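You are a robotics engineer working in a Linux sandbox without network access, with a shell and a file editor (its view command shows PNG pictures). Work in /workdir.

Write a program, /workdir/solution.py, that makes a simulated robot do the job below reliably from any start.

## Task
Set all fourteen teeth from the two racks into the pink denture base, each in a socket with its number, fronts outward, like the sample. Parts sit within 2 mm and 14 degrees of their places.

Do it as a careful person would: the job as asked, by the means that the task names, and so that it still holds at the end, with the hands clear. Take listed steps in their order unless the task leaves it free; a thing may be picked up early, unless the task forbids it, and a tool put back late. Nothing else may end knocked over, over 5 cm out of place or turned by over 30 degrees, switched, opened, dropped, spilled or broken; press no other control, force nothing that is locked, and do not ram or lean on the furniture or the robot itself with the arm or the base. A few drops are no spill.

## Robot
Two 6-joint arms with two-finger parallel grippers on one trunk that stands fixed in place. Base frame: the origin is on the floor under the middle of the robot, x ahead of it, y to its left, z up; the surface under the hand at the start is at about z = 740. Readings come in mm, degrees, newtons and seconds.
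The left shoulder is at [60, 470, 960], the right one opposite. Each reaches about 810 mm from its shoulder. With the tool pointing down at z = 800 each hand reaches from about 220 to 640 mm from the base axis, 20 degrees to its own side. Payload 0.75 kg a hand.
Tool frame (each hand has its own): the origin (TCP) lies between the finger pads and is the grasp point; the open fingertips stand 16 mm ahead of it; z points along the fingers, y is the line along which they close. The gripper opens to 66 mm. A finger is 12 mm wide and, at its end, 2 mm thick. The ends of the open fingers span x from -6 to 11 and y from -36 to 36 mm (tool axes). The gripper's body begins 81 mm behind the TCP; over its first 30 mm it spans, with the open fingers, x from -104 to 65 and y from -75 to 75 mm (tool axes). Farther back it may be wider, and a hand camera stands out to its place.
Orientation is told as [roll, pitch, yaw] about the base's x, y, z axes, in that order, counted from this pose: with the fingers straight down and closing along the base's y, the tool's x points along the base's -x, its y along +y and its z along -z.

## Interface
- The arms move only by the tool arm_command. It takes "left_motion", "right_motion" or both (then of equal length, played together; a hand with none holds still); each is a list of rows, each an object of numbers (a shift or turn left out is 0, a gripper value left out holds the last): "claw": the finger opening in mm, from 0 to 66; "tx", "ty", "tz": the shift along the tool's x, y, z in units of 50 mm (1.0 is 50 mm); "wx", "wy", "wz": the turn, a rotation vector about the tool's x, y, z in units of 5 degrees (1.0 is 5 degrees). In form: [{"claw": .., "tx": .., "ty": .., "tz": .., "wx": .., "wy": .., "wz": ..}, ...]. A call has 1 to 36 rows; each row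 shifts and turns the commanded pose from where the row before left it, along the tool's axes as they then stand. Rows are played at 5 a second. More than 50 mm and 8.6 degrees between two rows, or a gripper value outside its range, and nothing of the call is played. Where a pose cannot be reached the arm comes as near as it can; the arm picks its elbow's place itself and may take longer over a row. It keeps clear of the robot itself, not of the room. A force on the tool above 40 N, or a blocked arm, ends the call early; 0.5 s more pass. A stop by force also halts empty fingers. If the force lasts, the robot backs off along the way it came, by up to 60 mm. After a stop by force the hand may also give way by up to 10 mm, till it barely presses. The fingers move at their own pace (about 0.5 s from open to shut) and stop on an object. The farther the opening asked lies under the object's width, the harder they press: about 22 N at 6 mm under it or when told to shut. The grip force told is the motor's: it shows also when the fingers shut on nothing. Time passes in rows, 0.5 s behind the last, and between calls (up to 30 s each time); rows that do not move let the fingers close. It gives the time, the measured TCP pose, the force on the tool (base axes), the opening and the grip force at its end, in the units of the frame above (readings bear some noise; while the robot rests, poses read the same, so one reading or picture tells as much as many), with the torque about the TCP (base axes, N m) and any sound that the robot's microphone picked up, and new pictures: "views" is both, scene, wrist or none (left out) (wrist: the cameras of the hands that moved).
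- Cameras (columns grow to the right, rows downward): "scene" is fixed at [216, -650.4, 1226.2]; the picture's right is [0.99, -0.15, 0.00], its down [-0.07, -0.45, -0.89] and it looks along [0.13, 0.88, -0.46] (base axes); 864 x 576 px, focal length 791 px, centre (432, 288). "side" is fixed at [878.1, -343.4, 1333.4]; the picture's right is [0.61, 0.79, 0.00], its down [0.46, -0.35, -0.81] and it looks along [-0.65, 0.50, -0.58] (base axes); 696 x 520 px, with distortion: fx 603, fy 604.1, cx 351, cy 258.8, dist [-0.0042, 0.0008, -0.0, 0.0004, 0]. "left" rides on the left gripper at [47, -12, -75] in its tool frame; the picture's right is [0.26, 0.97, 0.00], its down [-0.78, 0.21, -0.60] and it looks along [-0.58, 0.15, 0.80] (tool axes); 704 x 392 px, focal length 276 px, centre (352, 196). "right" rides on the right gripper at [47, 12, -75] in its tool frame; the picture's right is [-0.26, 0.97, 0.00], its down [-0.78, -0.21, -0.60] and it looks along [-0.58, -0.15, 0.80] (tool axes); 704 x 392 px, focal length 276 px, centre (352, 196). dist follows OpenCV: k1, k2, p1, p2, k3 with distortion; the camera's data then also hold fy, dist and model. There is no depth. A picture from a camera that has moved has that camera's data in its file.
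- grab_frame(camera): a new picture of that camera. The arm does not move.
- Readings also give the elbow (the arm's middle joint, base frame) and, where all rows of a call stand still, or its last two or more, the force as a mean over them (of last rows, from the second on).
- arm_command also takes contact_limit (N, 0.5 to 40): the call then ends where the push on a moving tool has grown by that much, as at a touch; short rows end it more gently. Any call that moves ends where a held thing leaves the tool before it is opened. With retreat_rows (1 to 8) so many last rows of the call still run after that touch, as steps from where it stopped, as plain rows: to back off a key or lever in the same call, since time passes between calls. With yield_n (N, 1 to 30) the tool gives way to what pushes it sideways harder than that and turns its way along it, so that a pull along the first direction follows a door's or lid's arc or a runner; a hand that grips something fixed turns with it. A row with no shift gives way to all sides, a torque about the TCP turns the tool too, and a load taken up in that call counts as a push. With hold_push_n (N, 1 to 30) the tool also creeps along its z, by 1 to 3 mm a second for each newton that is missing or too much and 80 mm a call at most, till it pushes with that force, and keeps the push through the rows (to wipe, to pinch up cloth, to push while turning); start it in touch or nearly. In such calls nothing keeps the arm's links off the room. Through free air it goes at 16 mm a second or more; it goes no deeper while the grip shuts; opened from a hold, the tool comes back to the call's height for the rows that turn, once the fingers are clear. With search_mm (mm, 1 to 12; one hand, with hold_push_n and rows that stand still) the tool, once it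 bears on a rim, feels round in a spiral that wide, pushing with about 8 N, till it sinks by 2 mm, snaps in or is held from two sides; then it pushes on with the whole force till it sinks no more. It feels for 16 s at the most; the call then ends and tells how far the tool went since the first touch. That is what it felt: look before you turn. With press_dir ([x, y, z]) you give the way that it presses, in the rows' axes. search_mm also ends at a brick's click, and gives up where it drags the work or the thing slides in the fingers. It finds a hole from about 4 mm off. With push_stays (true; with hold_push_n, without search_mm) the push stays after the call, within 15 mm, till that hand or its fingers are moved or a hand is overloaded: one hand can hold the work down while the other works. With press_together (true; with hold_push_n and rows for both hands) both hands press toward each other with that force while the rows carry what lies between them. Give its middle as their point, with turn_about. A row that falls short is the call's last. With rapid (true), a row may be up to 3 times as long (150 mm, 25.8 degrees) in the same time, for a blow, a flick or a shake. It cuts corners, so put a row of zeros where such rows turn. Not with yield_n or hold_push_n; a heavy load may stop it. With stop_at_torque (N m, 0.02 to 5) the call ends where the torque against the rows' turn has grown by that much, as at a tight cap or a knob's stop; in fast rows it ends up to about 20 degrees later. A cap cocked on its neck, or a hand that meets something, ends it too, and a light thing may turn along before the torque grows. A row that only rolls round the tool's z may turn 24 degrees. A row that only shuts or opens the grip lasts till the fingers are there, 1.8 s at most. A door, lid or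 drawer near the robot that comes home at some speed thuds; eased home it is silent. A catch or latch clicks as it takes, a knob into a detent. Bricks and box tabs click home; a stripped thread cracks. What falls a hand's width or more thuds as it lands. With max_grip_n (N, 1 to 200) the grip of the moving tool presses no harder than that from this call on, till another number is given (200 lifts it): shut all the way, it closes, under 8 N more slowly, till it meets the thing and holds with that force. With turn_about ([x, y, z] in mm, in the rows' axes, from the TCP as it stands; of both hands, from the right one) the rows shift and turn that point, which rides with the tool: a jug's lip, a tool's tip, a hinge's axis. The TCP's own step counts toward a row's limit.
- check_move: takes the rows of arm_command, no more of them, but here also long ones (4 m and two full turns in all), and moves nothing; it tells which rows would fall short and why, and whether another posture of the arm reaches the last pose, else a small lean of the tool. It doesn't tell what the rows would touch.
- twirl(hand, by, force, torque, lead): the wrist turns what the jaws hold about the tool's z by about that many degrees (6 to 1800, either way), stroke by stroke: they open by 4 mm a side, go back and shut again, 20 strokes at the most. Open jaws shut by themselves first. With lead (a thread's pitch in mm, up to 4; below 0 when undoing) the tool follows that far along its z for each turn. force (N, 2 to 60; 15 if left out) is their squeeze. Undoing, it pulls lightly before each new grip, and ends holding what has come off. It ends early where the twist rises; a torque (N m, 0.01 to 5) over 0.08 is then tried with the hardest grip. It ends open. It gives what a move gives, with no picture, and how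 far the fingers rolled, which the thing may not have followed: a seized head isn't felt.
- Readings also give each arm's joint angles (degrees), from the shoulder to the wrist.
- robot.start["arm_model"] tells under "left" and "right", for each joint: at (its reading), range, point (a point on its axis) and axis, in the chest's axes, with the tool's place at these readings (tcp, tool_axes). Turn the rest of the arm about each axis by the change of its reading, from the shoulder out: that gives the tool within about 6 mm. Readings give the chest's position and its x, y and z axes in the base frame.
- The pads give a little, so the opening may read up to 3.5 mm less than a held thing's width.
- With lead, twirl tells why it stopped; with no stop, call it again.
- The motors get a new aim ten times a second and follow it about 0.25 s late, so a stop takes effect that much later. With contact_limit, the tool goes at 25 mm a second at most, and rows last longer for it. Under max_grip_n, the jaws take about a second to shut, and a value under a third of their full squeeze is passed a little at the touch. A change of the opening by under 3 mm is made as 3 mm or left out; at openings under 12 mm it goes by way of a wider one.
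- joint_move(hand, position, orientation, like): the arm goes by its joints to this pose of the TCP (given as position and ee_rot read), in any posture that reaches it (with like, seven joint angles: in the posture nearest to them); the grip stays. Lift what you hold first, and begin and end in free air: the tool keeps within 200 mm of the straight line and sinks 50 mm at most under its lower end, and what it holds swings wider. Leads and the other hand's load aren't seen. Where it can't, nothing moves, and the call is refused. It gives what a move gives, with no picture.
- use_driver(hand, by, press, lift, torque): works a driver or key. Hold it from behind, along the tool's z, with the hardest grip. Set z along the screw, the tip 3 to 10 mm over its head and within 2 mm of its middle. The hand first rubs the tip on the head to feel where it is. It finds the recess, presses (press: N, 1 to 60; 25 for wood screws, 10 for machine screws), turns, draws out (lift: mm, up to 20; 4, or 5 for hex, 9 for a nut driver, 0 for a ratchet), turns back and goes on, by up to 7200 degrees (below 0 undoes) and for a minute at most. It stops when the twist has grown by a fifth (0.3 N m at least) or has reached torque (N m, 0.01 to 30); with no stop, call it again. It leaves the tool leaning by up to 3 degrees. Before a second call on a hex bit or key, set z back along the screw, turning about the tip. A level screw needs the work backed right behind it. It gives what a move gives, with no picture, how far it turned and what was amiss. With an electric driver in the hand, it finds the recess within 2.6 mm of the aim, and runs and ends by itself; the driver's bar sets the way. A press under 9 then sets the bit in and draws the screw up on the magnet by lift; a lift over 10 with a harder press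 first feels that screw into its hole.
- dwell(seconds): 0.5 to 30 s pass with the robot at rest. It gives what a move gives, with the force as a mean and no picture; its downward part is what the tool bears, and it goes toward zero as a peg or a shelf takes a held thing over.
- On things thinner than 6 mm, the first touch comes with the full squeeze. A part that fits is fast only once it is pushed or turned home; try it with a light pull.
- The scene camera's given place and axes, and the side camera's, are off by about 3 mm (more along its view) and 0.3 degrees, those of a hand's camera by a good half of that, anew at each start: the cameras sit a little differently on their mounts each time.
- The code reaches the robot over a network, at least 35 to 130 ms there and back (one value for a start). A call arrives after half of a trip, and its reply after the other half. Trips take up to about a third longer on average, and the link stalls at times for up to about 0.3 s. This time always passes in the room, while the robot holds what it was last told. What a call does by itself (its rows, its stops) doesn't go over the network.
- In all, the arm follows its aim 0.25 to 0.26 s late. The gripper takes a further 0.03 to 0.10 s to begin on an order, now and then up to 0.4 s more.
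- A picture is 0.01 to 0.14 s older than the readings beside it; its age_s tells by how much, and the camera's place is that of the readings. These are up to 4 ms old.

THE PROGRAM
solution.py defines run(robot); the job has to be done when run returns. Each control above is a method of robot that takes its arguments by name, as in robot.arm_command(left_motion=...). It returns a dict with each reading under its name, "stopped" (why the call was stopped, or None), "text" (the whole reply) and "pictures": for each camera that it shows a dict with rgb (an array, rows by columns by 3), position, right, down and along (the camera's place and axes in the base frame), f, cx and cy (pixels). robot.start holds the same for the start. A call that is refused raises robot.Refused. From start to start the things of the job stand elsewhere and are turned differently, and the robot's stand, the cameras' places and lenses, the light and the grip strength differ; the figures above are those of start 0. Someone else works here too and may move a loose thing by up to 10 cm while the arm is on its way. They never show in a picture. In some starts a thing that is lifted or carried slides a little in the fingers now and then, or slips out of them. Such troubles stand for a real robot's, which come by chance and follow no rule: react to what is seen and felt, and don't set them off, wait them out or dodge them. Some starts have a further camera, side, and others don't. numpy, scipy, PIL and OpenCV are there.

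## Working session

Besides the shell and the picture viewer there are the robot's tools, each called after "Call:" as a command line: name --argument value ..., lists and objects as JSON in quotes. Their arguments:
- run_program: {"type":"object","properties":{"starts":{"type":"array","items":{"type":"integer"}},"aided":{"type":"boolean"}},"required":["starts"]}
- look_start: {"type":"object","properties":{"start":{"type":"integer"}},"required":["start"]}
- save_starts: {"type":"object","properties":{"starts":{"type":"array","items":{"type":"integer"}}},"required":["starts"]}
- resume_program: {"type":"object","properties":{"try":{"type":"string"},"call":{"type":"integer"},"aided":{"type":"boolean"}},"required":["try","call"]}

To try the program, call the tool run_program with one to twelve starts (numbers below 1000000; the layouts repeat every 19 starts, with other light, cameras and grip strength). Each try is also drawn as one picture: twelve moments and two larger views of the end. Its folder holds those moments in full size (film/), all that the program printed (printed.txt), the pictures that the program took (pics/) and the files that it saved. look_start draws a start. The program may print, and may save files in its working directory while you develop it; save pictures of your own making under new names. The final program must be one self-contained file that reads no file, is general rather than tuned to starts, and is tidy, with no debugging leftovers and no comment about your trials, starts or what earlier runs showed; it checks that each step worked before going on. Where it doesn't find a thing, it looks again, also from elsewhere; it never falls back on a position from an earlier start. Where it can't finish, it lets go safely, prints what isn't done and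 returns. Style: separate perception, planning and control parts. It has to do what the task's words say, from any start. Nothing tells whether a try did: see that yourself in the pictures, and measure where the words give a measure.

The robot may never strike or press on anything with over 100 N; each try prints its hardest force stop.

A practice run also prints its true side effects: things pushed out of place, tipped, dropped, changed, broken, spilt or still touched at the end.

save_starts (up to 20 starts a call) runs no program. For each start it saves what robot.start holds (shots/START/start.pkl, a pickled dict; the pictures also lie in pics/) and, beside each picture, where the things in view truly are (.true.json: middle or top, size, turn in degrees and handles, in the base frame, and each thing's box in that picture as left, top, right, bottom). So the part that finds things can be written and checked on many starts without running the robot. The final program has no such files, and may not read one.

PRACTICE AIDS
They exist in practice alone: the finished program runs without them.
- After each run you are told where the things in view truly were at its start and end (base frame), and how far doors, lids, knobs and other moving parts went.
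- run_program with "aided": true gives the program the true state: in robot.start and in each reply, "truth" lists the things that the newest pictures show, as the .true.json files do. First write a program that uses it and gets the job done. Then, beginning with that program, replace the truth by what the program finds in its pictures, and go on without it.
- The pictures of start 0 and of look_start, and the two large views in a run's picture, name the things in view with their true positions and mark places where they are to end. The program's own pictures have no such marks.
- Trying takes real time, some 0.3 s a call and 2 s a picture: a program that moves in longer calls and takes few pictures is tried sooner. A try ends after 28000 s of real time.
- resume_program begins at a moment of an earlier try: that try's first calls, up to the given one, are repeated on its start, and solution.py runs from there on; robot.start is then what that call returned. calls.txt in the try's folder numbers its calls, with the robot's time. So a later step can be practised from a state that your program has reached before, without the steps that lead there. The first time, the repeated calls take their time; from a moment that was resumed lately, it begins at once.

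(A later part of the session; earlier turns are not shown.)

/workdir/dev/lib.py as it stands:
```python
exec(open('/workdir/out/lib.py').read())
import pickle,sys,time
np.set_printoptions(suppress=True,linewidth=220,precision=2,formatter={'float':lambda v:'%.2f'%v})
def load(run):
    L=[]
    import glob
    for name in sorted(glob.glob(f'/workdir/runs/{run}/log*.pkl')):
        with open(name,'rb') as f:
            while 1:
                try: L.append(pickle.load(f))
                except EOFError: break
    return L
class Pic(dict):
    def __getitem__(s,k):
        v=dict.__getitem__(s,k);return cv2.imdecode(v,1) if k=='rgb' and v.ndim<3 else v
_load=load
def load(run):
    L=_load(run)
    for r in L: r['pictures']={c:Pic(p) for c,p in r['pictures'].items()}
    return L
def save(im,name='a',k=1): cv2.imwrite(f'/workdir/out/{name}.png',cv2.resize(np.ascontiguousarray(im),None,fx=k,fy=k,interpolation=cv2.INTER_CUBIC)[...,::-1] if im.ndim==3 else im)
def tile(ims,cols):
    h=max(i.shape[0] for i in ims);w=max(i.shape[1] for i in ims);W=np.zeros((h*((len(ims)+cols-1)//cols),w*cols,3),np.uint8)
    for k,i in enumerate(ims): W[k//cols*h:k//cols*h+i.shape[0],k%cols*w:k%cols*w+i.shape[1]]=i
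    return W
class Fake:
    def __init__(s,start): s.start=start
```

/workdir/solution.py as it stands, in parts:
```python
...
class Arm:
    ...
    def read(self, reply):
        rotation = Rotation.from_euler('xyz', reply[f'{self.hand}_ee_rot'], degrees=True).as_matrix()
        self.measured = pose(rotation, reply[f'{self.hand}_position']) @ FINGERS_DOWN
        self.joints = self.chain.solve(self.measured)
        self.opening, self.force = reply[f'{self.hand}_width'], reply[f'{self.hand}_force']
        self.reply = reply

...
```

```bash
cd /workdir; cat src/e_spot.py src/f_fit.py
```

```text
# ======================================================================================
# Perception: spotting teeth
# ======================================================================================

SPOT_Z = TABLE_Z + 10.2     # the middle of a standing tooth


def ivory_spots(view):
    """The pixels at the middles of small ivory things on the table."""
    level = np.clip(view.yellowness * 300 + 128, 0, 255).astype(np.uint8)
    excess = view.yellowness - (cv2.medianBlur(level, 61) - 128.0) / 300
    red, green, _ = np.moveaxis(cv2.GaussianBlur(view.colour, (0, 0), 0.8), -1, 0)
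    ivory = (excess > 0.06) & (green > 0.17) & (red > 0.95 * green) & (red < 1.25 * green)
    near_pink = cv2.dilate(cv2.erode(view.pink.astype(np.uint8), np.ones((2, 2))), np.ones((19, 19))) > 0
    spots = []
    for centre, area in zip(*blobs(ivory, 8)):
        place = view.on_level(centre, SPOT_Z)
        distance = length(place - view.camera[:3, 3])
        solid = view.scale_at(place) ** 3 * distance / view.focal
        if (distance < view.focal * 1.4 and 18 < area / solid < 230 and view.shows(place, 8)
                and not near_pink[int(centre[1]), int(centre[0])]):
            spots.append(centre)
    view.forget()
    return np.reshape(spots, (-1, 2))


def spots_near(sightings, place, within):
    """Of some (view, pixels), the views that show a spot within some millimetres of a place, each with the nearest."""
    distances = [length(pixels - view.project(place)) / view.scale_at(place) for view, pixels in sightings]
    return {view: pixels[own.argmin()] for (view, pixels), own in zip(sightings, distances)
            if own.min(initial=np.inf) < within}


def locate_spot(sightings, place):
    """Where the rays of some (view, pixels) meet in a spot near a place, and the views that show it; if two do."""
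    for within in (14, 8, 5):
        spots = spots_near(sightings, place, within)
        if len(spots) < 2:
            return None, []
        rays = [view.rays(pixel) for view, pixel in spots.items()]
        across = [np.eye(3) - np.outer(ray, ray) for ray in rays]
        place = np.linalg.solve(sum(across) + 0.002 * np.eye(3),
                                sum(own @ view.camera[:3, 3] for own, view in zip(across, spots)) + 0.002 * place)
    return place, list(spots)


def pair_spots(view, pixels, marks, reach):
    """Pair a view's spots with marks by the shift, within reach, that suits most of them: the marks' indices and pixels."""
    places = view.on_level(pixels, SPOT_Z)
    shifts = np.vstack([np.zeros(3), (marks - places[:, None])[gap(marks, places[:, None]) < reach]])
    distances = gap((places + shifts[:, None])[:, :, None], marks)
    best = distances[np.exp(-(distances.min(2) / 6) ** 2).sum(1).argmax()]
    paired = best.min(1) < 8
    paired &= paired.sum() >= 3
    return best.argmin(1)[paired], pixels[paired]


def chances_to_see(sightings, places):
    return sum(view.shows(places, 8) & (length(places - view.camera[:3, 3]) < view.focal * 1.2) for view, _ in sightings)


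def gather_spots(sightings, radius):
    """Group the spots of several views by their places on the table.

    sightings is a list of (view, pixels).  Returns the groups' places, how many views saw each
    and how many could have, and the (view, group indices, pixels) of each view.
    """
    places = np.vstack([view.on_level(pixels, SPOT_Z) for view, pixels in sightings])
    owner, marks = np.repeat(range(len(sightings)), [len(pixels) for _, pixels in sightings]), []
    group, close = np.full(len(places), -1), gap(places[:, None], places) < radius
    while (support := (close & (group < 0)).sum(1) * (group < 0)).any():
        members = close[support.argmax()] & (group < 0)
        group[members] = len(marks)
        marks.append(np.median(places[members], axis=0))
    marks = np.reshape(marks, (-1, 3))
    votes = np.array([len(set(owner[group == index])) for index in range(len(marks))])
    return marks, votes, chances_to_see(sightings, marks), [(view, group[owner == index], pixels)
                                                            for index, (view, pixels) in enumerate(sightings)]


# ======================================================================================
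# Perception: fitting a tooth's shape to pictures
# ======================================================================================

HOPELESS = 0.66     # where a rough fit leaves more than this unexplained, there is no tooth


def blurred(images, sigma):
    """Blur a stack of images with any number of channels."""
    return cv2.GaussianBlur(images.reshape(-1, *images.shape[2:]), (0, 0), sigma).reshape(images.shape)


def widened(masks, radius):
    return np.array([grown(mask, radius) > 0 for mask in masks])


def fill_in(images, known):
    """Spread the known pixels of a stack of images over the others."""
    weights = known[..., None].astype(np.float32)
    layers = np.concatenate([images * weights, weights], -1)
    spread = sum(share * np.array([cv2.GaussianBlur(layer, (0, 0), sigma) for layer in layers])
                 for sigma, share in ((1.0, 1.0), (2.0, 1e-2), (4.0, 1e-4), (12.0, 1e-6)))
    return np.where(known[..., None], images, spread[..., :-1] / (spread[..., -1:] + 1e-14))


def silhouettes(view, teeth):
    """A mask of what some teeth, given as (shape, pose), cover in a view."""
    mask = np.zeros(view.rgb.shape[:2], np.uint8)
    for shape, frame in teeth:
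        outline = view.project(carry(frame, shape.surface[::2]))
        if np.abs(outline).max() < 3 * view.size[0]:
            cv2.fillConvexPoly(mask, cv2.convexHull(np.round(outline * 8).astype(np.int32)), 1, shift=3)
    return mask


@dataclass
class Surroundings:
    """What may hide parts of a tooth: other teeth, as (shape, pose), and the gum of the base."""
    teeth: tuple = ()
    base: np.ndarray = None

    def pierced_by(self, match):
        """Whether a tooth's axis would run through one of the others."""
        axis = carry(match.frame, np.outer(np.arange(1, 15, 1.5), UP))
        return any(shape.lookup(carry(inverse(frame), axis))[:, 0].min() < 0 for shape, frame in self.teeth)

    def sunk(self, points, directions):
        """Whether the rays that end at some points have passed through the top of the gum."""
        if self.base is None:
            return np.zeros(len(points), bool)
        points, directions = carry(inverse(self.base), points), directions @ self.base[:3, :3]
        crossings = points - directions * points[:, 2:] / np.minimum(directions[:, 2:], -0.05)
        return (points[:, 2] < 0) & (gap(crossings[:, None], GUM_LINE).min(1) < GUM_WIDTH / 2)


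@dataclass(eq=False)
class Match:
    """A shape near an expected pose, and how badly it fits some pictures there."""
    shape: Shape
    expected: np.ndarray
    hinge: np.ndarray       # the axes, in the tooth's frame, along and about which it may be off
    spread: tuple           # by how much it may be off
    change: np.ndarray = field(default_factory=lambda: np.zeros(6))
    offsets: np.ndarray = None      # for each view, pixels by which it lies off its calibration
    cost: float = np.inf
    handicap: float = 1.0   # a factor on the cost, where this kind of tooth is not expected
    lead: float = np.inf    # how many times worse the best different match was

    @property
    def frame(self):
        return self.expected @ self.hinge @ motion(self.change) @ inverse(self.hinge)

    @property
    def middle(self):
        return carry(self.frame, (0, 0, self.shape.height / 2))

    @property
    def score(self):
        return self.cost * self.handicap

    @property
    def lies(self):
        return tilt_of(self.frame) >= 45

    def resembles(self, other, degrees):
        change = inverse(self.frame) @ other.frame
        return other.shape is self.shape and length(self.middle - other.middle) < 4 and any(
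            length(step_of(change @ turn('z', yaw))[3:]) < degrees for yaw in range(0, 360, self.shape.period))


class Patches:
    """The parts of some views round a place, to be compared with drawings of a tooth.

    A drawing is the background, filled in from around the tooth, with the shape laid over it,
    shaded by whatever light fits best.  Brightness, yellowness and redness are compared.
    """

    CHANNELS = np.array([[0.3, 0.5, 1], [0.6, 0.5, -1], [0.1, -1, 0]], np.float32)
    NOISE = np.array([0.045, 0.02, 0.04], np.float32)
    BLUR = (0.75, 1.1)      # of brightness and of colour, in pixels
    STIFFNESS = np.diag([0.1, 20, 20, 20] + [100] * 7).astype(np.float32)       # against uneven light
    DOUBT = 8.0             # the cost of being off by as much as expected

    def __init__(self, views, corners, surroundings=Surroundings(), slack=0.8):
        """corners enclose the place; other teeth are disregarded; each view may be off by slack pixels."""
        self.views, self.surroundings, self.slack = views, surroundings, slack
        outlines = np.array([view.project(corners) for view in views])
        size = np.minimum(np.ptp(outlines, axis=1).max(0).astype(int) + 10, 150)
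        starts = np.round((outlines.min(1) + outlines.max(1) - size) / 2).astype(int)
        self.pixels = starts[:, None, None] + np.indices(size).T
        self.area = size.prod()
        self.image = blurred(self.cut([view.colour for view in views]) @ self.CHANNELS, 0.5)
        hidden = self.cut([view.finger_mask | (grown(silhouettes(view, surroundings.teeth), 1) > 0) for view in views])
        self.usable = ~hidden & [np.all((own >= 0) & (own < view.size), -1) for view, own in zip(views, self.pixels)]
        smooth = blurred(self.image, 0.8)
        ratio = smooth[..., 1] / (smooth[..., 0] + 0.1)
        usual = np.median(ratio, axis=(1, 2), keepdims=True)
        marked = 0.45 * np.percentile(ratio - usual, 96, axis=(1, 2), keepdims=True)
        self.ivory = (ratio - usual > np.clip(marked, 0.04, 0.1)) & (smooth[..., 2] < 0.3 * smooth[..., 0])
        self.palest = np.stack([np.minimum(usual.ravel(), 0.05) + 0.08, np.zeros(len(views))], -1)
        self.on_gum = surroundings.base is not None and self.cut([ivory_on_gum(view.from_frame(surroundings.base)) for view in views])
        self.separate(self.ivory)

    def cut(self, images):
        cells = [np.clip(pixels, 0, view.size - 1) for view, pixels in zip(self.views, self.pixels)]
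        return np.array([image[cell[..., 1], cell[..., 0]] for image, cell in zip(images, cells)])

    def cover(self, shape, frame, offsets=None):
        """The pixels that a shape covers."""
        return self.draw(shape, frame, self.cast(shape, frame, offsets))[..., 0] > 0.5

    def outline(self, matches):
        """What some matches cover, with the ivory that adjoins it."""
        covered = np.any([self.cover(match.shape, match.frame, match.offsets) for match in matches], axis=0)
        return covered | (self.ivory & widened(covered, 2))

    def separate(self, teeth):
        """Fill in the background behind a mask, and behind all ivory on the gum."""
        self.background = fill_in(self.image, self.usable & ~widened(teeth | (self.on_gum & self.usable), 3))
        self.weights = (self.usable[..., None] / self.NOISE).astype(np.float32)

    def cast(self, shape, frame, offsets):
        """The rays that meet a shape: their pixels, directions, first and deepest points, and widths."""
        pixels = self.pixels if offsets is None else self.pixels - offsets[:, None, None]
        directions = np.vstack([view.rays(own).reshape(-1, 3) for view, own in zip(self.views, pixels)])
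        origins = np.repeat([view.camera[:3, 3] for view in self.views], self.area, axis=0)
        rays, first, deepest = shape.trace(carry(inverse(frame), origins), directions @ frame[:3, :3])
        seen = ~self.surroundings.sunk(origins[rays] + first[:, None] * directions[rays], directions[rays])
        rays, first, deepest = rays[seen], first[seen], deepest[seen]
        origins, directions = origins[rays], directions[rays]
        widths = np.array([1 / view.scale_at(frame[:3, 3]) for view in self.views])[rays // self.area]
        return rays, directions, origins + first[:, None] * directions, origins + deepest[:, None] * directions, widths

    def draw(self, shape, frame, cast):
        """Images of the terms that the shading is made of; the first is how much of a pixel is covered."""
        rays, directions, first, deepest, widths = cast
        back = inverse(frame)
        cover = np.clip(0.5 - shape.lookup(carry(back, deepest))[:, 0] / widths / 1.2, 0, 1)
        points, directions = carry(back, first), directions @ frame[:3, :3]
        values = shape.lookup(points)
        facing = np.maximum(-(values[:, 1:4] * directions).sum(1), 0.35)
        points = points + directions * np.clip(values[:, 0] / facing, -0.6, 0.3)[:, None]
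        values = shape.lookup(points)
        x, y, z = frame[:3, :3] @ unit(values[:, 1:4]).T
        shelter = np.maximum(values[:, 4] + 0.36 * values[:, 0] - 0.4, 0) * (points[:, 2] > 10)
        terms = np.zeros((self.usable.size, len(self.STIFFNESS)), np.float32)
        terms[rays] = (cover * np.array([np.ones_like(x), x, y, z, x * y, x * z, y * z, x * x - y * y, z * z - 0.3,
                                         4 * shelter, points[:, 2] / 10 - 1])).T
        return terms.reshape(*self.usable.shape, -1)

    def layers(self, terms, light):
        """The lit tooth and what it leaves of the background, each blurred as the three channels are."""
        both = np.stack([(terms @ light[:, None, :, None])[..., 0], terms[..., 0]], -1)
        sharp, soft = (blurred(both, sigma) for sigma in self.BLUR)
        tooth, cover = np.moveaxis(np.stack([sharp, soft, soft], -1), -2, 0)
        return tooth, (1 - cover) * self.background

    def illuminate(self, terms):
        """The light and tint that fit best, the misfit that is left, and each pixel's trust."""
        count = len(self.views)
        basis = blurred(terms, self.BLUR[0])
        wanted = (self.image[..., 0] - (1 - basis[..., 0]) * self.background[..., 0]).reshape(count, -1, 1)
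        basis, trust = basis.reshape(count, self.area, -1), np.ones_like(self.image)
        for _ in range(2):
            weights = trust * self.weights ** 2
            weighted = (basis * weights[..., 0].reshape(count, -1, 1)).swapaxes(1, 2)
            light = np.linalg.solve(weighted @ basis + self.STIFFNESS, weighted @ wanted)[..., 0]
            tooth, rest = self.layers(terms, light)
            tint = (weights * tooth * (self.image - rest)).sum((1, 2)) / ((weights * tooth ** 2).sum((1, 2)) + 1e-6)
            tint = np.c_[np.ones(count), np.clip(tint[:, 1:], self.palest, (0.6, 0.2))].astype(np.float32)[:, None, None]
            misfit = (tooth * tint + rest - self.image) * self.weights
            trust = 1 / (1 + misfit ** 2 / 4)
        return light, tint, misfit, trust, basis

    def slopes(self, match, free, cast, light, tint, trust, basis):
        """How the misfit changes with the free coordinates of a match, less what the light could explain."""
        def drawing(step):
            frame = replace(match, change=match.change + step).frame
            tooth, rest = self.layers(self.draw(match.shape, frame, cast), light)
            return tooth * tint + rest

        count, root, start = len(self.views), self.weights * np.sqrt(trust), drawing(0)
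        steps = np.diag([0.1] * 3 + [1.0] * 3)[free]
        columns = np.stack([(drawing(step) - start) * root / float(step.sum()) for step in steps], -1)
        columns = columns.reshape(count, self.area, 3, -1)
        basis = basis * root[..., 0].reshape(count, -1, 1)
        across = basis.swapaxes(1, 2)
        columns[:, :, 0] -= basis @ np.linalg.solve(across @ basis + self.STIFFNESS, across @ columns[:, :, 0])
        return columns.reshape(count, -1, len(free))

    def refine(self, match, rounds=6):
        """Improve a match."""
        count, free = len(self.views), np.flatnonzero(match.spread)
        scales = np.r_[np.take(match.spread, free), np.full(2 * count, self.slack)]
        x = np.r_[match.change[free], np.zeros(2 * count) if match.offsets is None else match.offsets.ravel()] / scales
        best = None
        for remaining in range(rounds, -1, -1):
            change, offsets = np.split(x * scales, [len(free)])
            match = replace(match, change=change @ np.eye(6)[free], offsets=offsets.reshape(-1, 2))
            cast = self.cast(match.shape, match.frame, match.offsets)
            light, tint, misfit, trust, basis = self.illuminate(self.draw(match.shape, match.frame, cast))
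            match.cost = float(4 * np.log1p(misfit ** 2 / 4).sum() + self.DOUBT * x @ x)
            gain = np.inf if best is None else best.cost - match.cost
            best = match if gain > 0 else best
            if not remaining or abs(gain) < 0.001 * match.cost:
                return best
            slopes = self.slopes(match, free, cast, light, tint, trust, basis)
            jacobian = np.zeros((count, slopes.shape[1], len(x)), np.float32)
            jacobian[..., :len(free)] = slopes
            for index, view in enumerate(self.views):
                across = (match.expected @ match.hinge)[:3, :3].T @ view.camera[:3, :2] / view.scale_at(match.middle)
                jacobian[index, :, len(free) + 2 * index:][:, :2] = slopes[index, :, :3] @ across
            jacobian = jacobian.reshape(-1, len(x)) * scales
            x = x - 1.2 * np.linalg.solve(jacobian.T @ jacobian + self.DOUBT * np.eye(len(x)),
                                          jacobian.T @ (misfit * np.sqrt(trust)).ravel() + self.DOUBT * x)

    def contest(self, matches, likeness=12):
        """Refine rival matches, dropping the poor and the duplicate ones; the best comes first."""
        for rounds, survivors in ((1, 20), (2, 10), (4, 6), (6, 6)):
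            ranked = sorted((self.refine(match, rounds) for match in matches),
                            key=lambda match: (self.surroundings.pierced_by(match), match.score))
            matches = []
            for match in ranked:
                if len(matches) < survivors and not any(match.resembles(other, likeness) for other in matches):
                    matches.append(match)
            self.separate(self.outline([match for match in matches[:2] if match.cost < 1.5 * matches[0].cost]))
        return matches

    def unexplained(self, match):
        """The cost of a match as a share of the cost of there being no tooth."""
        return match.cost / (4 * np.log1p(((self.background - self.image) * self.weights) ** 2 / 4).sum())


def hull(frame, margin=0.0):
    """Points that enclose any tooth in a pose."""
    ring = [carry(turn('z', yaw), (5.5 + margin, 0, 0)) for yaw in range(0, 360, 45)]
    return carry(frame, [point + z * UP for point in ring for z in (-1 - margin, 18 + margin)])


def upright(shape, foot, yaw):
    """The guess that a tooth stands, on the table if its foot is low enough."""
    if foot[2] > TABLE_Z + 7:
        return Match(shape, standing(*foot, yaw), shift(0, 0, 8), (2, 2, 2, 15, 15, 40))
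    return Match(shape, standing(*foot[:2], TABLE_Z, yaw), shift(0, 0, 8), (2, 2, 0.9, 0, 0, 40),
                 np.eye(6)[2] * np.clip(foot[2] - TABLE_Z, -3, 3))


def lying(shape, place, direction, roll=0, tilt=82):
    """The guess that a tooth lies with its crown in some direction, on the table if the place is about level with that."""
    frame = standing(*place, direction) @ turn('y', tilt) @ turn('z', roll) @ shift(0, 0, -10)
    drop = carry(frame, shape.surface)[:, 2].min() - TABLE_Z
    if not -30 < drop < 8:
        return Match(shape, frame, standing(0, 0, 10, -roll), (2, 2, 2, 25, 15, 25))
    return Match(shape, shift(0, 0, -drop) @ frame, standing(0, 0, 10, -roll), (0.7, 2, 2, 25, 5, 15))


def lying_guesses(shape, place, direction):
    """On each of its four faces; an incisor can also rest on the hollow of its back."""
    attitudes = [(roll, 82) for roll in range(0, shape.period, 90)] + [(270, 110)] * ('incisor' in shape.kind)
    return [lying(shape, place, direction + way, *attitude) for attitude in attitudes for way in (0, 180)]


def match_standing(views, place, handicaps, surroundings):
    patches = Patches(views, hull(shift(*place - 10 * UP), 4), surroundings)
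    matches = patches.contest([upright(SHAPES['premolar'], place - (SPOT_Z - TABLE_Z) * UP, 0)])
    if patches.unexplained(matches[0]) < HOPELESS:
        rough = matches[0]
        patches = Patches(views, hull(rough.frame, 1), surroundings)
        patches.separate(patches.outline([rough]))
        matches = patches.contest([replace(upright(SHAPES[kind], rough.frame[:3, 3], yaw), handicap=handicap)
                                   for kind, handicap in handicaps.items() for yaw in range(0, SHAPES[kind].period, 30)])
    return matches, patches.unexplained(matches[0])


def match_lying(views, place, handicaps, surroundings):
    """The shadow under a lying tooth makes its kind less sure, so handicaps count twice."""
    patches = Patches(views, hull(shift(*place - 8 * UP), 6), surroundings)
    matches = patches.contest([lying(SHAPES['premolar'], place, direction) for direction in range(0, 360, 30)])
    if patches.unexplained(matches[0]) < HOPELESS:
        middle, direction = carry(matches[0].frame, (0, 0, 10)), heading(matches[0].frame[:3, 2])
        matches = patches.contest([replace(guess, handicap=handicap ** 2) for kind, handicap in handicaps.items()
                                   for guess in lying_guesses(SHAPES[kind], middle, direction)])
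    return matches, patches.unexplained(matches[0])


def recognise(views, place, handicaps, surroundings):
    """The likeliest way in which a tooth stands or lies near a place, and how much that leaves unexplained.

    handicaps gives the kinds to try, each with a factor on its cost.
    """
    results = []
    for matcher in (match_standing, match_lying)[::1 if abs(place[2] - SPOT_Z) < 3 else -1]:
        results.append(matcher(views, place, handicaps, surroundings))
        if results[-1][1] < 0.2:
            break
    (best, *others), unexplained = min(results, key=lambda result: result[1])
    lead = min((other.score / best.score for other in others if not other.resembles(best, 35)), default=np.inf)
    return replace(best, lead=lead), unexplained


def look_again(view, tooth, surroundings):
    """A tooth's pose as one view shows it, if it has only shifted a little; and how well that fits."""
    patches = Patches([view], hull(tooth.frame, 3), surroundings, slack=0.01)
    match = Match(tooth.shape, tooth.frame, inverse(tooth.frame) @ shift(*tooth.middle), (2, 2, 0.01, 0, 0, 2))
    for _ in range(2):
        match = patches.refine(match)
        patches.separate(patches.outline([match]))
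    return match, patches.unexplained(match)


def fit_in_hand(view, shape, expected, spread):
    """The pose of a held tooth in the tool's frame, and how well that fits.

    spread is told about the grip: across the camera's line of sight, from finger to finger, and along it.
    """
    patches = Patches([view.from_frame(view.tool)], hull(expected, 1.5 + spread[0]), slack=0.05)
    sight = turn('y', heading((FINGERTIP - view.calibration.mount[:3, 3])[[2, 0]]))
    guess = Match(shape, expected, inverse(expected) @ shift(*GRIP_POINT) @ sight, spread)
    starts = [replace(guess, change=np.r_[0, 0, 0, 1.2 * np.multiply(way, spread[3:5]), 0])
              for way in ((0, 0), (1, 0), (-1, 0), (0, 1), (0, -1))]
    patches.separate(np.any([patches.cover(shape, start.frame) for start in starts], axis=0))
    match = patches.contest(starts, 4)[0]
    return match, patches.unexplained(match)


def find_in_hand(view, shape, expected, doubt):
    """Like fit_in_hand, for a tooth that is tilted by some degrees of doubt unless it is clearly seen to have slid."""
    firm = fit_in_hand(view, shape, expected, (0.7, 0.3, 0.25, doubt, doubt, 4))
    if firm[1] > 0.11:
        slid = fit_in_hand(view, shape, expected, (2, 0.35, 1, 8, 12, 6))
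        note('slid?', 'u %.2f %.2f' % (firm[1], slid[1]), slid[0].change)  #DEV
        return slid if slid[1] < 0.62 * firm[1] else firm
    return firm
```

```bash
cd /workdir; cat src/f_seat.py src/g_table.py src/n_survey.py; sed -n 286,310p src/k_plan.py
```

```text
# ======================================================================================
# Perception: the teeth in the base
# ======================================================================================

NO_CROWN = 0.15     # a socket is empty if less than this share of its crown's place looks like ivory


def crowns_in(sockets, base=np.eye(4)):
    return [(SEATED_SHAPES[socket.kind], base @ socket.seat) for socket in sockets]


def crown_share(views, socket, filled):
    """How much ivory most of some views, in the base's frame, show where a socket's crown would be."""
    shares, others = [], crowns_in(other for other in filled if other is not socket)
    for view in views:
        core = morphed(cv2.MORPH_ERODE, silhouettes(view, crowns_in([socket])), 2) > grown(silhouettes(view, others), 1)
        core &= ~view.finger_mask
        red, green, _ = view.colour[core].T + 0.04
        if core.sum() >= 15:
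            shares.append(np.mean(view.yellowness[core] - 0.2 * np.log(red / green) > 0.035))
    return sorted(shares)[len(shares) // 3] if shares else np.nan


def hole_shows(view, socket):
    """Whether a view, in the base's frame, shows the dark red inside of a socket, which a seated tooth would hide."""
    across, along = np.mgrid[0.14:0.87:0.09, 0.14:0.87:0.09].reshape(2, -1, 1)
    front, back = (socket.rim[left] + across * (socket.rim[right] - socket.rim[left]) for left, right in ((0, 1), (3, 2)))
    mouth, crown = front + along * (back - front), carry(socket.seat, CROWN + np.mgrid[-1:2, -1:2, -2:3].reshape(3, -1).T)
    red, green = (sample(view.colour[..., channel], view.project(mouth)) for channel in (0, 1))
    darkest = np.argsort(green)[:len(green) // 4]
    paleness = (green[darkest].mean() + 0.02) / (red[darkest].mean() + 0.02)
    ivory = np.median(sample(view.colour[..., 1], view.project(crown)))
    return view.shows(mouth).all() and np.percentile(green, 20) * paleness ** 2 < 0.04 * ivory


def is_vacant(views, socket, filled, votes):
    """Whether some views, in the base's frame, miss a socket's crown, or a number of them see into it."""
    return crown_share(views, socket, filled) < NO_CROWN or sum(hole_shows(view, socket) for view in views) >= votes


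def overhang(view, socket, filled):
    """How many square millimetres of the gum round a socket's crown a view, in the base's frame, shows covered by ivory."""
    scale = view.scale_at(carry(socket.seat, CROWN))
    ring = grown(silhouettes(view, crowns_in([socket])), round(4 * scale)) > grown(silhouettes(view, crowns_in(filled)), round(scale))
    return np.sum(ring & ivory_on_gum(view)) / scale ** 2


def crown_rise(view, socket, filled):
    """How far above its place a view, in the base's frame, shows the top of a crown; None if it cannot tell."""
    shape, teeth = SHAPES[socket.kind], seated_teeth(filled)
    spots, faces, rays = crown_outline(shape, socket.seat, view.camera[:3, 3], 12, 0.15)
    top = ((faces * unit(UP - rays * rays[:, 2:])).sum(1) > 0.6) & (rays[:, 2] > -0.9)
    top &= view.shows(spots) & view.shows(spots + 3 * UP)
    top[top] = ~(blocked(teeth, (spots + faces)[top], rays[top]) | blocked(teeth, (spots + faces)[top], -rays[top]))
    if top.sum() < 4:
        return None
    rises = np.arange(-3.5, 6.1, 0.25)
    pixels = view.project(spots[top][:, None] + rises[:, None] * UP)
    red, green, blue = (np.log(sample(layer, pixels) + 0.05).mean(0) for layer in np.moveaxis(view.colour, -1, 0))
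    profile = np.stack([green / 4, green - blue, (red - green) / 2], -1)
    return rises[length(ndimage.gaussian_filter1d(profile, 2, axis=0, order=1, mode='nearest')).argmax()]


def seat_votes(views, socket, filled):
    """How much some views, in the base's frame, speak for a crown being right down in its socket."""
    rises = [crown_rise(view, socket, filled) for view in views]
    return (sum(1 if -1 <= rise <= 2.5 else -1.5 for rise in rises if rise is not None)
            - 9 * any(overhang(view, socket, filled) > 6 for view in views))


def unseated_tooth(views, socket, filled):
    """The match of a socket's tooth if some views, in the base's frame, clearly show it out of its seat."""
    others = Surroundings(crowns_in(other for other in filled if other is not socket), np.eye(4))
    patches = Patches(views, hull(shift(0, 0, 4) @ socket.seat, 5), others, slack=1.5)
    seated = Match(SHAPES[socket.kind], shift(0, 0, 0.5) @ socket.seat, shift(*CROWN), (0.5, 0.5, 0.6, 3, 3, 3))
    rivals = [replace(seated, expected=shift(0, 0, rise) @ socket.seat, spread=(1.5, 1.5, 1.5, 12, 12, 20)) for rise in (3.5, 6.5)]
    rivals += [lying(seated.shape, socket.frame[:3, 3] + 3 * UP, direction, roll, 90) for direction in range(0, 360, 30) for roll in (0, 90)]
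    best = patches.contest([seated, *(replace(rival, handicap=1.25) for rival in rivals)], 0)[0]
    note('seat fit', socket.name, carry(best.frame, CROWN) - carry(socket.seat, CROWN), 'tilt %.0f u %.2f' % (tilt_of(best.frame), patches.unexplained(best)))  #DEV
    return best if not socket.holds(best.frame) and patches.unexplained(best) < 0.4 else None


def stray_spots(view, filled, on_plate):
    """The pixels at the middles of ivory things on the base, other than its seated teeth; the view is in its frame.

    The plate round the gum is nearly the colour of a tooth, so spots on it mean little.
    """
    ring = carry(turn('z', np.arange(0, 360, 5)), (BASE_RADIUS - 5, 0, -PALATE_DEPTH))
    rounds = (GUM_LINE[:, None] + carry(turn('z', np.arange(0, 360, 45)), (GUM_WIDTH / 2 - 1.5, 0, -1))).reshape(-1, 3)
    outline = np.vstack([ring, ring + 14 * UP] if on_plate else [rounds, rounds - 7 * UP])
    within = np.zeros(view.rgb.shape[:2], np.uint8)
    cv2.fillConvexPoly(within, cv2.convexHull(view.project(outline).astype(np.int32)), 1)
    if not on_plate:
        within &= closed(view.pink, round(7 * view.scale_at(np.zeros(3))))
    plate = np.median(sample(view.yellowness, view.project(ring[view.shows(ring)])))
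    red, green, _ = np.moveaxis(cv2.GaussianBlur(view.colour, (0, 0), 0.8), -1, 0)
    ivory = (view.yellowness > max(plate, 0.06) + 0.03) & (green > 0.17) & (red < 1.25 * green) & ~view.finger_mask
    ivory &= within > grown(silhouettes(view, crowns_in(filled)), 2)
    return blobs(opened(ivory, 2), 12 * view.scale_at(np.zeros(3)) ** 2)[0]


def find_strays(views, filled, on_plate=False):
    """Where some views, in the base's frame, show teeth on the base that are not seated."""
    sightings, places = [(view, stray_spots(view, filled, on_plate)) for view in views], []
    for view, pixels in sightings:
        for guess in view.on_level(pixels, 0):
            place, _ = locate_spot(sightings, guess)
            if place is not None and abs(place[2]) < 16 and all(length(place - other) > 8 for other in places):
                places.append(place)
    return places


# ======================================================================================
# Perception: what stands on the table
# ======================================================================================

MAP_CELL = 2.0
MAP_CORNER = np.array([60.0, -560.0, TABLE_Z])
MAP_POINTS = MAP_CORNER + MAP_CELL * np.indices((420, 560, 1))[..., 0].transpose(1, 2, 0)


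def map_cells(points):
    cells = np.clip((points[..., :2] - MAP_CORNER[:2]) / MAP_CELL + 0.5, 0, np.subtract(MAP_POINTS.shape[:2], 1))
    return tuple(np.moveaxis(cells.astype(int), -1, 0))


def shade_map(views):
    """How bright each of MAP_POINTS is in most views, as a share of the table round it; 0 if unseen."""
    layers = []
    for view in views:
        seen = view.shows(MAP_POINTS) & (gap(MAP_POINTS, view.camera[:3, 3]) < 330)
        grey = sample(view.colour.min(2), view.project(MAP_POINTS)) * seen
        table = cv2.morphologyEx(cv2.medianBlur(grey, 5), cv2.MORPH_CLOSE, np.ones((61, 61), np.uint8))
        layers.append(np.where(seen, grey / np.maximum(table, 0.6), np.inf))
        view.forget()
    middle = np.isfinite(layers).sum(0, keepdims=True) // 2
    return np.nan_to_num(np.take_along_axis(np.sort(layers, axis=0), middle, 0)[0], posinf=0).astype(np.float32)


def map_table(views):
    """Masks over MAP_POINTS of the racks, and of all else that does not look like bare table."""
    shade = closed(shade_map(views), 1)
    racks = np.zeros(shade.shape, np.uint8)
    for outline in cv2.findContours(opened(closed(shade < 0.55, 3), 6), cv2.RETR_LIST, cv2.CHAIN_APPROX_SIMPLE)[0]:
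        width, span = np.sort(cv2.minAreaRect(outline)[1]) * MAP_CELL
        if 35 < width < 68 and 130 < span < 200:
            cv2.fillConvexPoly(racks, cv2.convexHull(outline), 1)
    return racks > 0, closed(opened((shade < 0.86) & (grown(racks, 6) == 0), 3), 12) > 0


def trim_racks(racks, view, place):
    """A mask of the racks, less the parts near a place through which a close view shows the table."""
    cells = racks & (gap(MAP_POINTS, place) < 45)
    if cells.any():
        points = MAP_POINTS[cells] + np.array([0, RACK_Z - TABLE_Z])[:, None, None] * UP
        grey = opened(cv2.GaussianBlur(view.colour.min(2), (0, 0), 1), round(4 * view.scale_at(place)))
        cells[cells] = (view.shows(points) & (sample(grey, view.project(points)) > 0.42)).any(0)
    return racks & (closed(racks & ~cells, 7) > 0)


# ======================================================================================
# Control: looking round and calibrating
# ======================================================================================

# Ways to face a place from many sides: distance, lean, side lean and spin of the hand.
STATIONS = ((70, 0, 0, 0), (50, 0, 0, -75), (45, 0, 22, -150), (45, 24, 0, -95),
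            (40, 20, -20, -10), (45, 0, -24, 80), (50, 0, 0, 155), (45, 26, 18, 60))


def survey(arm, twist=0):
    """Views of the part of the table that an arm reaches; a twist of the hand gives other ones."""
    views, inward = [], -np.sign(arm.chain.shoulder[1])
    for azimuth, radius, lean, spin in ((14, 370, 0, 20), (12, 540, 0, -30), (26, 600, 14, 25), (32, 450, 0, -50),
                                        (45, 350, -8, 10), (56, 480, 0, -25), (44, 590, 10, 0)):
        tool = (shift(*arm.chain.shoulder[:2], TABLE_Z + 150) @ turn('z', inward * azimuth) @ shift(radius, 0, 0)
                @ turn('y', 180 - lean) @ turn('z', inward * (spin + twist)))
        views.append(arm.look_from(arm.calibration.solve(tool)))
    return views


def look_over(arm, place):
    """Views of the table all round a place."""
    stations = (face(arm, np.r_[place[:2], TABLE_Z], 135, 0, 0, spin) for spin in (0, -110, 110, 55))
    return [arm.look_from(joints) for joints in stations if joints is not None]


def circle_base(arm, near):
    """Look at the base from many sides: the matched rims and the base's pose in each view."""
    sightings, place, failures = [], np.r_[near[:2], RIM_Z], 0
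    for distance, lean, side_lean, spin in STATIONS:
        joints = face(arm, place, distance if sightings else 70, lean, side_lean, spin)
        if joints is not None and (sightings or failures < 3):
            view = arm.look_from(joints)
            base, agreement = sight_base(view, place, 90)
            note('circle', arm.hand, '%.2f' % agreement, None if base is None else base[:3, 3])  #DEV
            if agreement > 0.4:
                sightings.append((rim_edges(view, base, 1.5), base))
                place = np.r_[base[:2, 3], base[2, 3] if len(sightings) > 1 else max(base[2, 3], RIM_Z)]
            else:
                failures += 1
                place = place if sightings or base is None else np.r_[base[:2, 3], RIM_Z]
            view.forget()
    arm.park()
    return sightings


def find_base(arms, views):
    """Let the arms circle each pink thing until one proves to be the base; its sightings."""
    places, tried = [], []
    for view in views:
        places += pink_places(view)
        view.forget()
    for place in sorted(places, key=lambda place: abs(place[1])):
        if all(gap(place, other) > 60 for other in tried):
            tried.append(place)
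            nearer, further = sorted(arms, key=lambda arm: gap(arm.chain.shoulder, place))
            sightings = circle_base(nearer, place)
            if sightings:
                return sightings + circle_base(further, sightings[0][1][:3, 3])
    raise Trouble('the pink base was not found')


def calibrate_on_teeth(evidence, sightings):
    """Add to the evidence the ivory spots on which most of some (view, pixels) agree."""
    for radius in (10, 6, 4):
        for view, _ in sightings:
            view.relocate()
        marks, votes, chances, spots = gather_spots(sightings, radius)
        sure = (votes >= 3) & (votes > 0.5 * chances)
        numbers = np.cumsum(sure) - 1
        evidence.marks, evidence.levels = marks[sure], [(SPOT_Z, 1.0)] * sure.sum()
        evidence.spots = [(view, numbers[which[sure[which]]], pixels[sure[which]]) for view, which, pixels in spots]
        evidence.calibrate()


def tie_in(arm, evidence, sightings):
    """Calibrate an arm that cannot reach the base on the teeth that the other arm has seen; its further sightings."""
    calibrate_on_teeth(evidence, [(view, pixels) for view, pixels in sightings if view.calibration is not arm.calibration])
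    shoulder, others = arm.chain.shoulder, evidence.spots
    toward = np.mean(sorted(evidence.marks, key=partial(gap, shoulder))[:4], axis=0) - shoulder
    place = np.r_[shoulder[:2] + unit(toward[:2]) * min(length(toward[:2]), 540), RIM_Z]
    stations = (face(arm, place, *station) for station in STATIONS)
    further = [(view, ivory_spots(view)) for view in (arm.look_from(joints) for joints in stations if joints is not None)]
    arm.park()
    own = [(view, pixels) for view, pixels in sightings + further if view.calibration is arm.calibration]
    for reach in (50, 25, 12):
        for view, _ in own:
            view.relocate()
        evidence.spots = others + [(view, *pair_spots(view, pixels, evidence.marks, reach)) for view, pixels in own]
        note('tied', reach, [len(which) for _, which, _ in evidence.spots[len(others):]], len(evidence.marks))  #DEV
        evidence.calibrate()
    return further


def look_round(arms):
    """Calibrate both arms.  Returns the evidence for that, and the ivory spots in all views."""
    evidence, views = Evidence(), []
    for arm in arms:
        own = survey(arm)
        arm.park()
        for reach in (14, 5, 2):
            fingers = [finger_edges(view, reach) for view in own[1:5]]
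            Evidence(fingers).calibrate()
        for view in own:
            view.forget()
        evidence.fingers += fingers
        views += own
    for view in views:
        view.relocate()
    sightings = find_base(arms, views)
    evidence.rims = [edges for edges, _ in sightings]
    evidence.base = levelled(sightings[0][1])
    evidence.calibrate()
    seen = [(view, ivory_spots(view)) for view in views + [edges.view for edges in evidence.rims]]
    counts = Counter(edges.view.calibration for edges in evidence.rims)
    further = min(arms, key=lambda arm: counts[arm.calibration])
    if counts[further.calibration] < 3:
        seen += tie_in(further, evidence, seen)
    calibrate_on_teeth(evidence, seen)
    misfits = [np.median(np.abs(edges.errors(inverse(evidence.base) @ edges.view.camera))) for edges in evidence.rims]
    note('rims', np.array(misfits) * 10, 'marks', len(evidence.marks))  #DEV
    if np.percentile(misfits, 80) > 2:
        raise Trouble('the views of the base do not agree')
    return evidence, seen


    ways = [(yaw, aside) for yaw in range(0, 360, 15) for aside in (0, -2, 2) if not aside or (yaw + 15) % 180 <= 30]
    return centred(shape, np.array([
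        standing(0, 0, GRIP_HEIGHTS[shape.kind][60 < yaw % 180 < 120], yaw) @ turn('y', 180 - lean)
        @ shift(*(aside, 0, 0) - GRIP_POINT) for yaw, aside in ways for lean in LEANS]))


STANDING_HOLDS = {kind: standing_holds(shape) for kind, shape in SHAPES.items()}


def tips_down(tooth, place, yaw, cants, lift):
    """Tool poses, in a lying tooth's frame, with the fingertips at a place and just over what the tooth lies on."""
    floor = max(carry(tooth.frame, tooth.shape.surface)[:, 2].min(), TABLE_Z)
    return inverse(tooth.frame) @ standing(*place[:2], floor + 0.3 + lift, yaw) @ np.array([
        shift(0, 0, 6 * abs(np.sin(np.radians(cant)))) @ turn('x', cant) @ turn('y', 180 - slope)
        @ shift(np.clip(-slope / 4, -4.9, 4.9), 0, 0) @ turn('z', spin) @ shift(*-FINGERTIP)
        for cant in cants for slope in (-42, -35, -25, -12, 0, 12, 22, 30, 36, 42) for spin in (0, 180)])


def pinches(tooth, height, yaw=0, cants=(0,), lift=0.0):
    """Holds on a lying tooth at some height along it."""
    place = carry(tooth.frame, (0, 0, height))
    return centred(tooth.shape, tips_down(tooth, place, heading(-tooth.frame[:3, 2]) + yaw, cants, lift))


def rakes(tooth, way):
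```

```bash
cd /workdir; cat dev/build.sh; ls src runs | head -80; wc -l src/*.py
```

```text
#!/bin/bash
# build.sh [dev test file ...]  -> solution.py with logging wrapper;  build.sh final -> clean
cd /workdir
if [ "$1" == final ]; then cat src/*.py | grep -v '#DEV$' > solution.py; else cat src/*.py $(for f in "$@"; do echo dev/$f.py; done) dev/wrap.py > solution.py; fi
cat src/*.py | grep -v '#DEV$' > out/lib.py; python3 -m py_compile solution.py
runs:
002_start1
003_start0
004_start0
005_start0
005_start6
005_start7
006_start7
007_start0
008_start0
008_start7
009_start0
009_start12
009_start8
010_start0
010_start14
011_start0
011_start14
012_start0
012_start12
012_start14
012_start9
013_start1
013_start12
013_start2
013_start4
013_start6
013_start7
014_start10
014_start11
014_start17
014_start3
014_start5
014_start9
015_start10
015_start12
015_start13
015_start3
015_start8
015_start9
016_start12
016_start1901
016_start1906
016_start3
016_start3802
016_start3807
017_start20
017_start21
017_start23
017_start31
017_start33
017_start34
018_start22
018_start24
018_start25
018_start26
018_start27
018_start28
020_start26
021_start29
021_start30
021_start32
021_start35
021_start36
021_start37
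022_start38
022_start39
022_start40
022_start41
022_start42
022_start43
022_start47
022_start49
022_start50
023_start49
024_start49
025_start49
026_start44
026_start45
026_start46
   159 src/a_head.py
    96 src/b_parts.py
   117 src/bb_teeth.py
   232 src/c_view.py
   187 src/d_base.py
    80 src/e_spot.py
   355 src/f_fit.py
   112 src/f_seat.py
    48 src/g_table.py
   549 src/k_plan.py
   211 src/m_arm.py
   126 src/n_survey.py
   494 src/p_job.py
  2766 total
```

```bash
cd /workdir; dev/build.sh final; wc -l solution.py; grep -n 'note(\|keep(\|#DEV\|open(\|pickle\|truth' solution.py; cat > /tmp/unused.py <<'E'
import ast,re,collections
src=open('/workdir/solution.py').read()
t=ast.parse(src)
names=collections.Counter()
for n in ast.walk(t):
    if isinstance(n,ast.Name) and isinstance(n.ctx,ast.Load): names[n.id]+=1
    if isinstance(n,ast.Attribute) and isinstance(n.ctx,ast.Load): names[n.attr]+=1
for n in ast.walk(t):
    if isinstance(n,(ast.FunctionDef,ast.ClassDef)) and not names[n.name] and not n.name.startswith('__'): print('unused def',n.name,n.lineno)
    if isinstance(n,(ast.Import,ast.ImportFrom)):
        for a in n.names:
            k=(a.asname or a.name).split('.')[0]
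            if not names[k]: print('unused import',k)
    if isinstance(n,ast.Attribute) and isinstance(n.ctx,ast.Store) and not names[n.attr]: print('attr never read',n.attr,n.lineno)
for n in t.body:
    if isinstance(n,ast.Assign):
        for x in ast.walk(n):
            if isinstance(x,ast.Name) and isinstance(x.ctx,ast.Store) and not names[x.id]: print('unused const',x.id,x.lineno)
for f in ast.walk(t):
    if isinstance(f,ast.FunctionDef):
        st={x.id:x.lineno for x in ast.walk(f) if isinstance(x,ast.Name) and isinstance(x.ctx,ast.Store)}
        ld={x.id for x in ast.walk(f) if isinstance(x,ast.Name) and isinstance(x.ctx,ast.Load)}
        for k,l in st.items():
            if k not in ld and k!='_': print('unused local',f.name,k,l)
        for a in f.args.args:
            if a.arg not in ld and a.arg not in('self','cls'): print('unused arg',f.name,a.arg)
print(max(len(l) for l in src.splitlines()))
E
python3 /tmp/unused.py; grep -n -i 'start [0-9]\|trial\|earlier run\|layout' solution.py
```

```text
2724 solution.py
unused def run 2721
142
363:            trials = deepest + np.array([[-step], [0], [step]])
364:            values = self.lookup((origins + trials[..., None] * directions).reshape(-1, 3))[:, 0].reshape(3, -1)
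365:            deepest = trials[values.argmin(0), np.arange(len(rays))]
```

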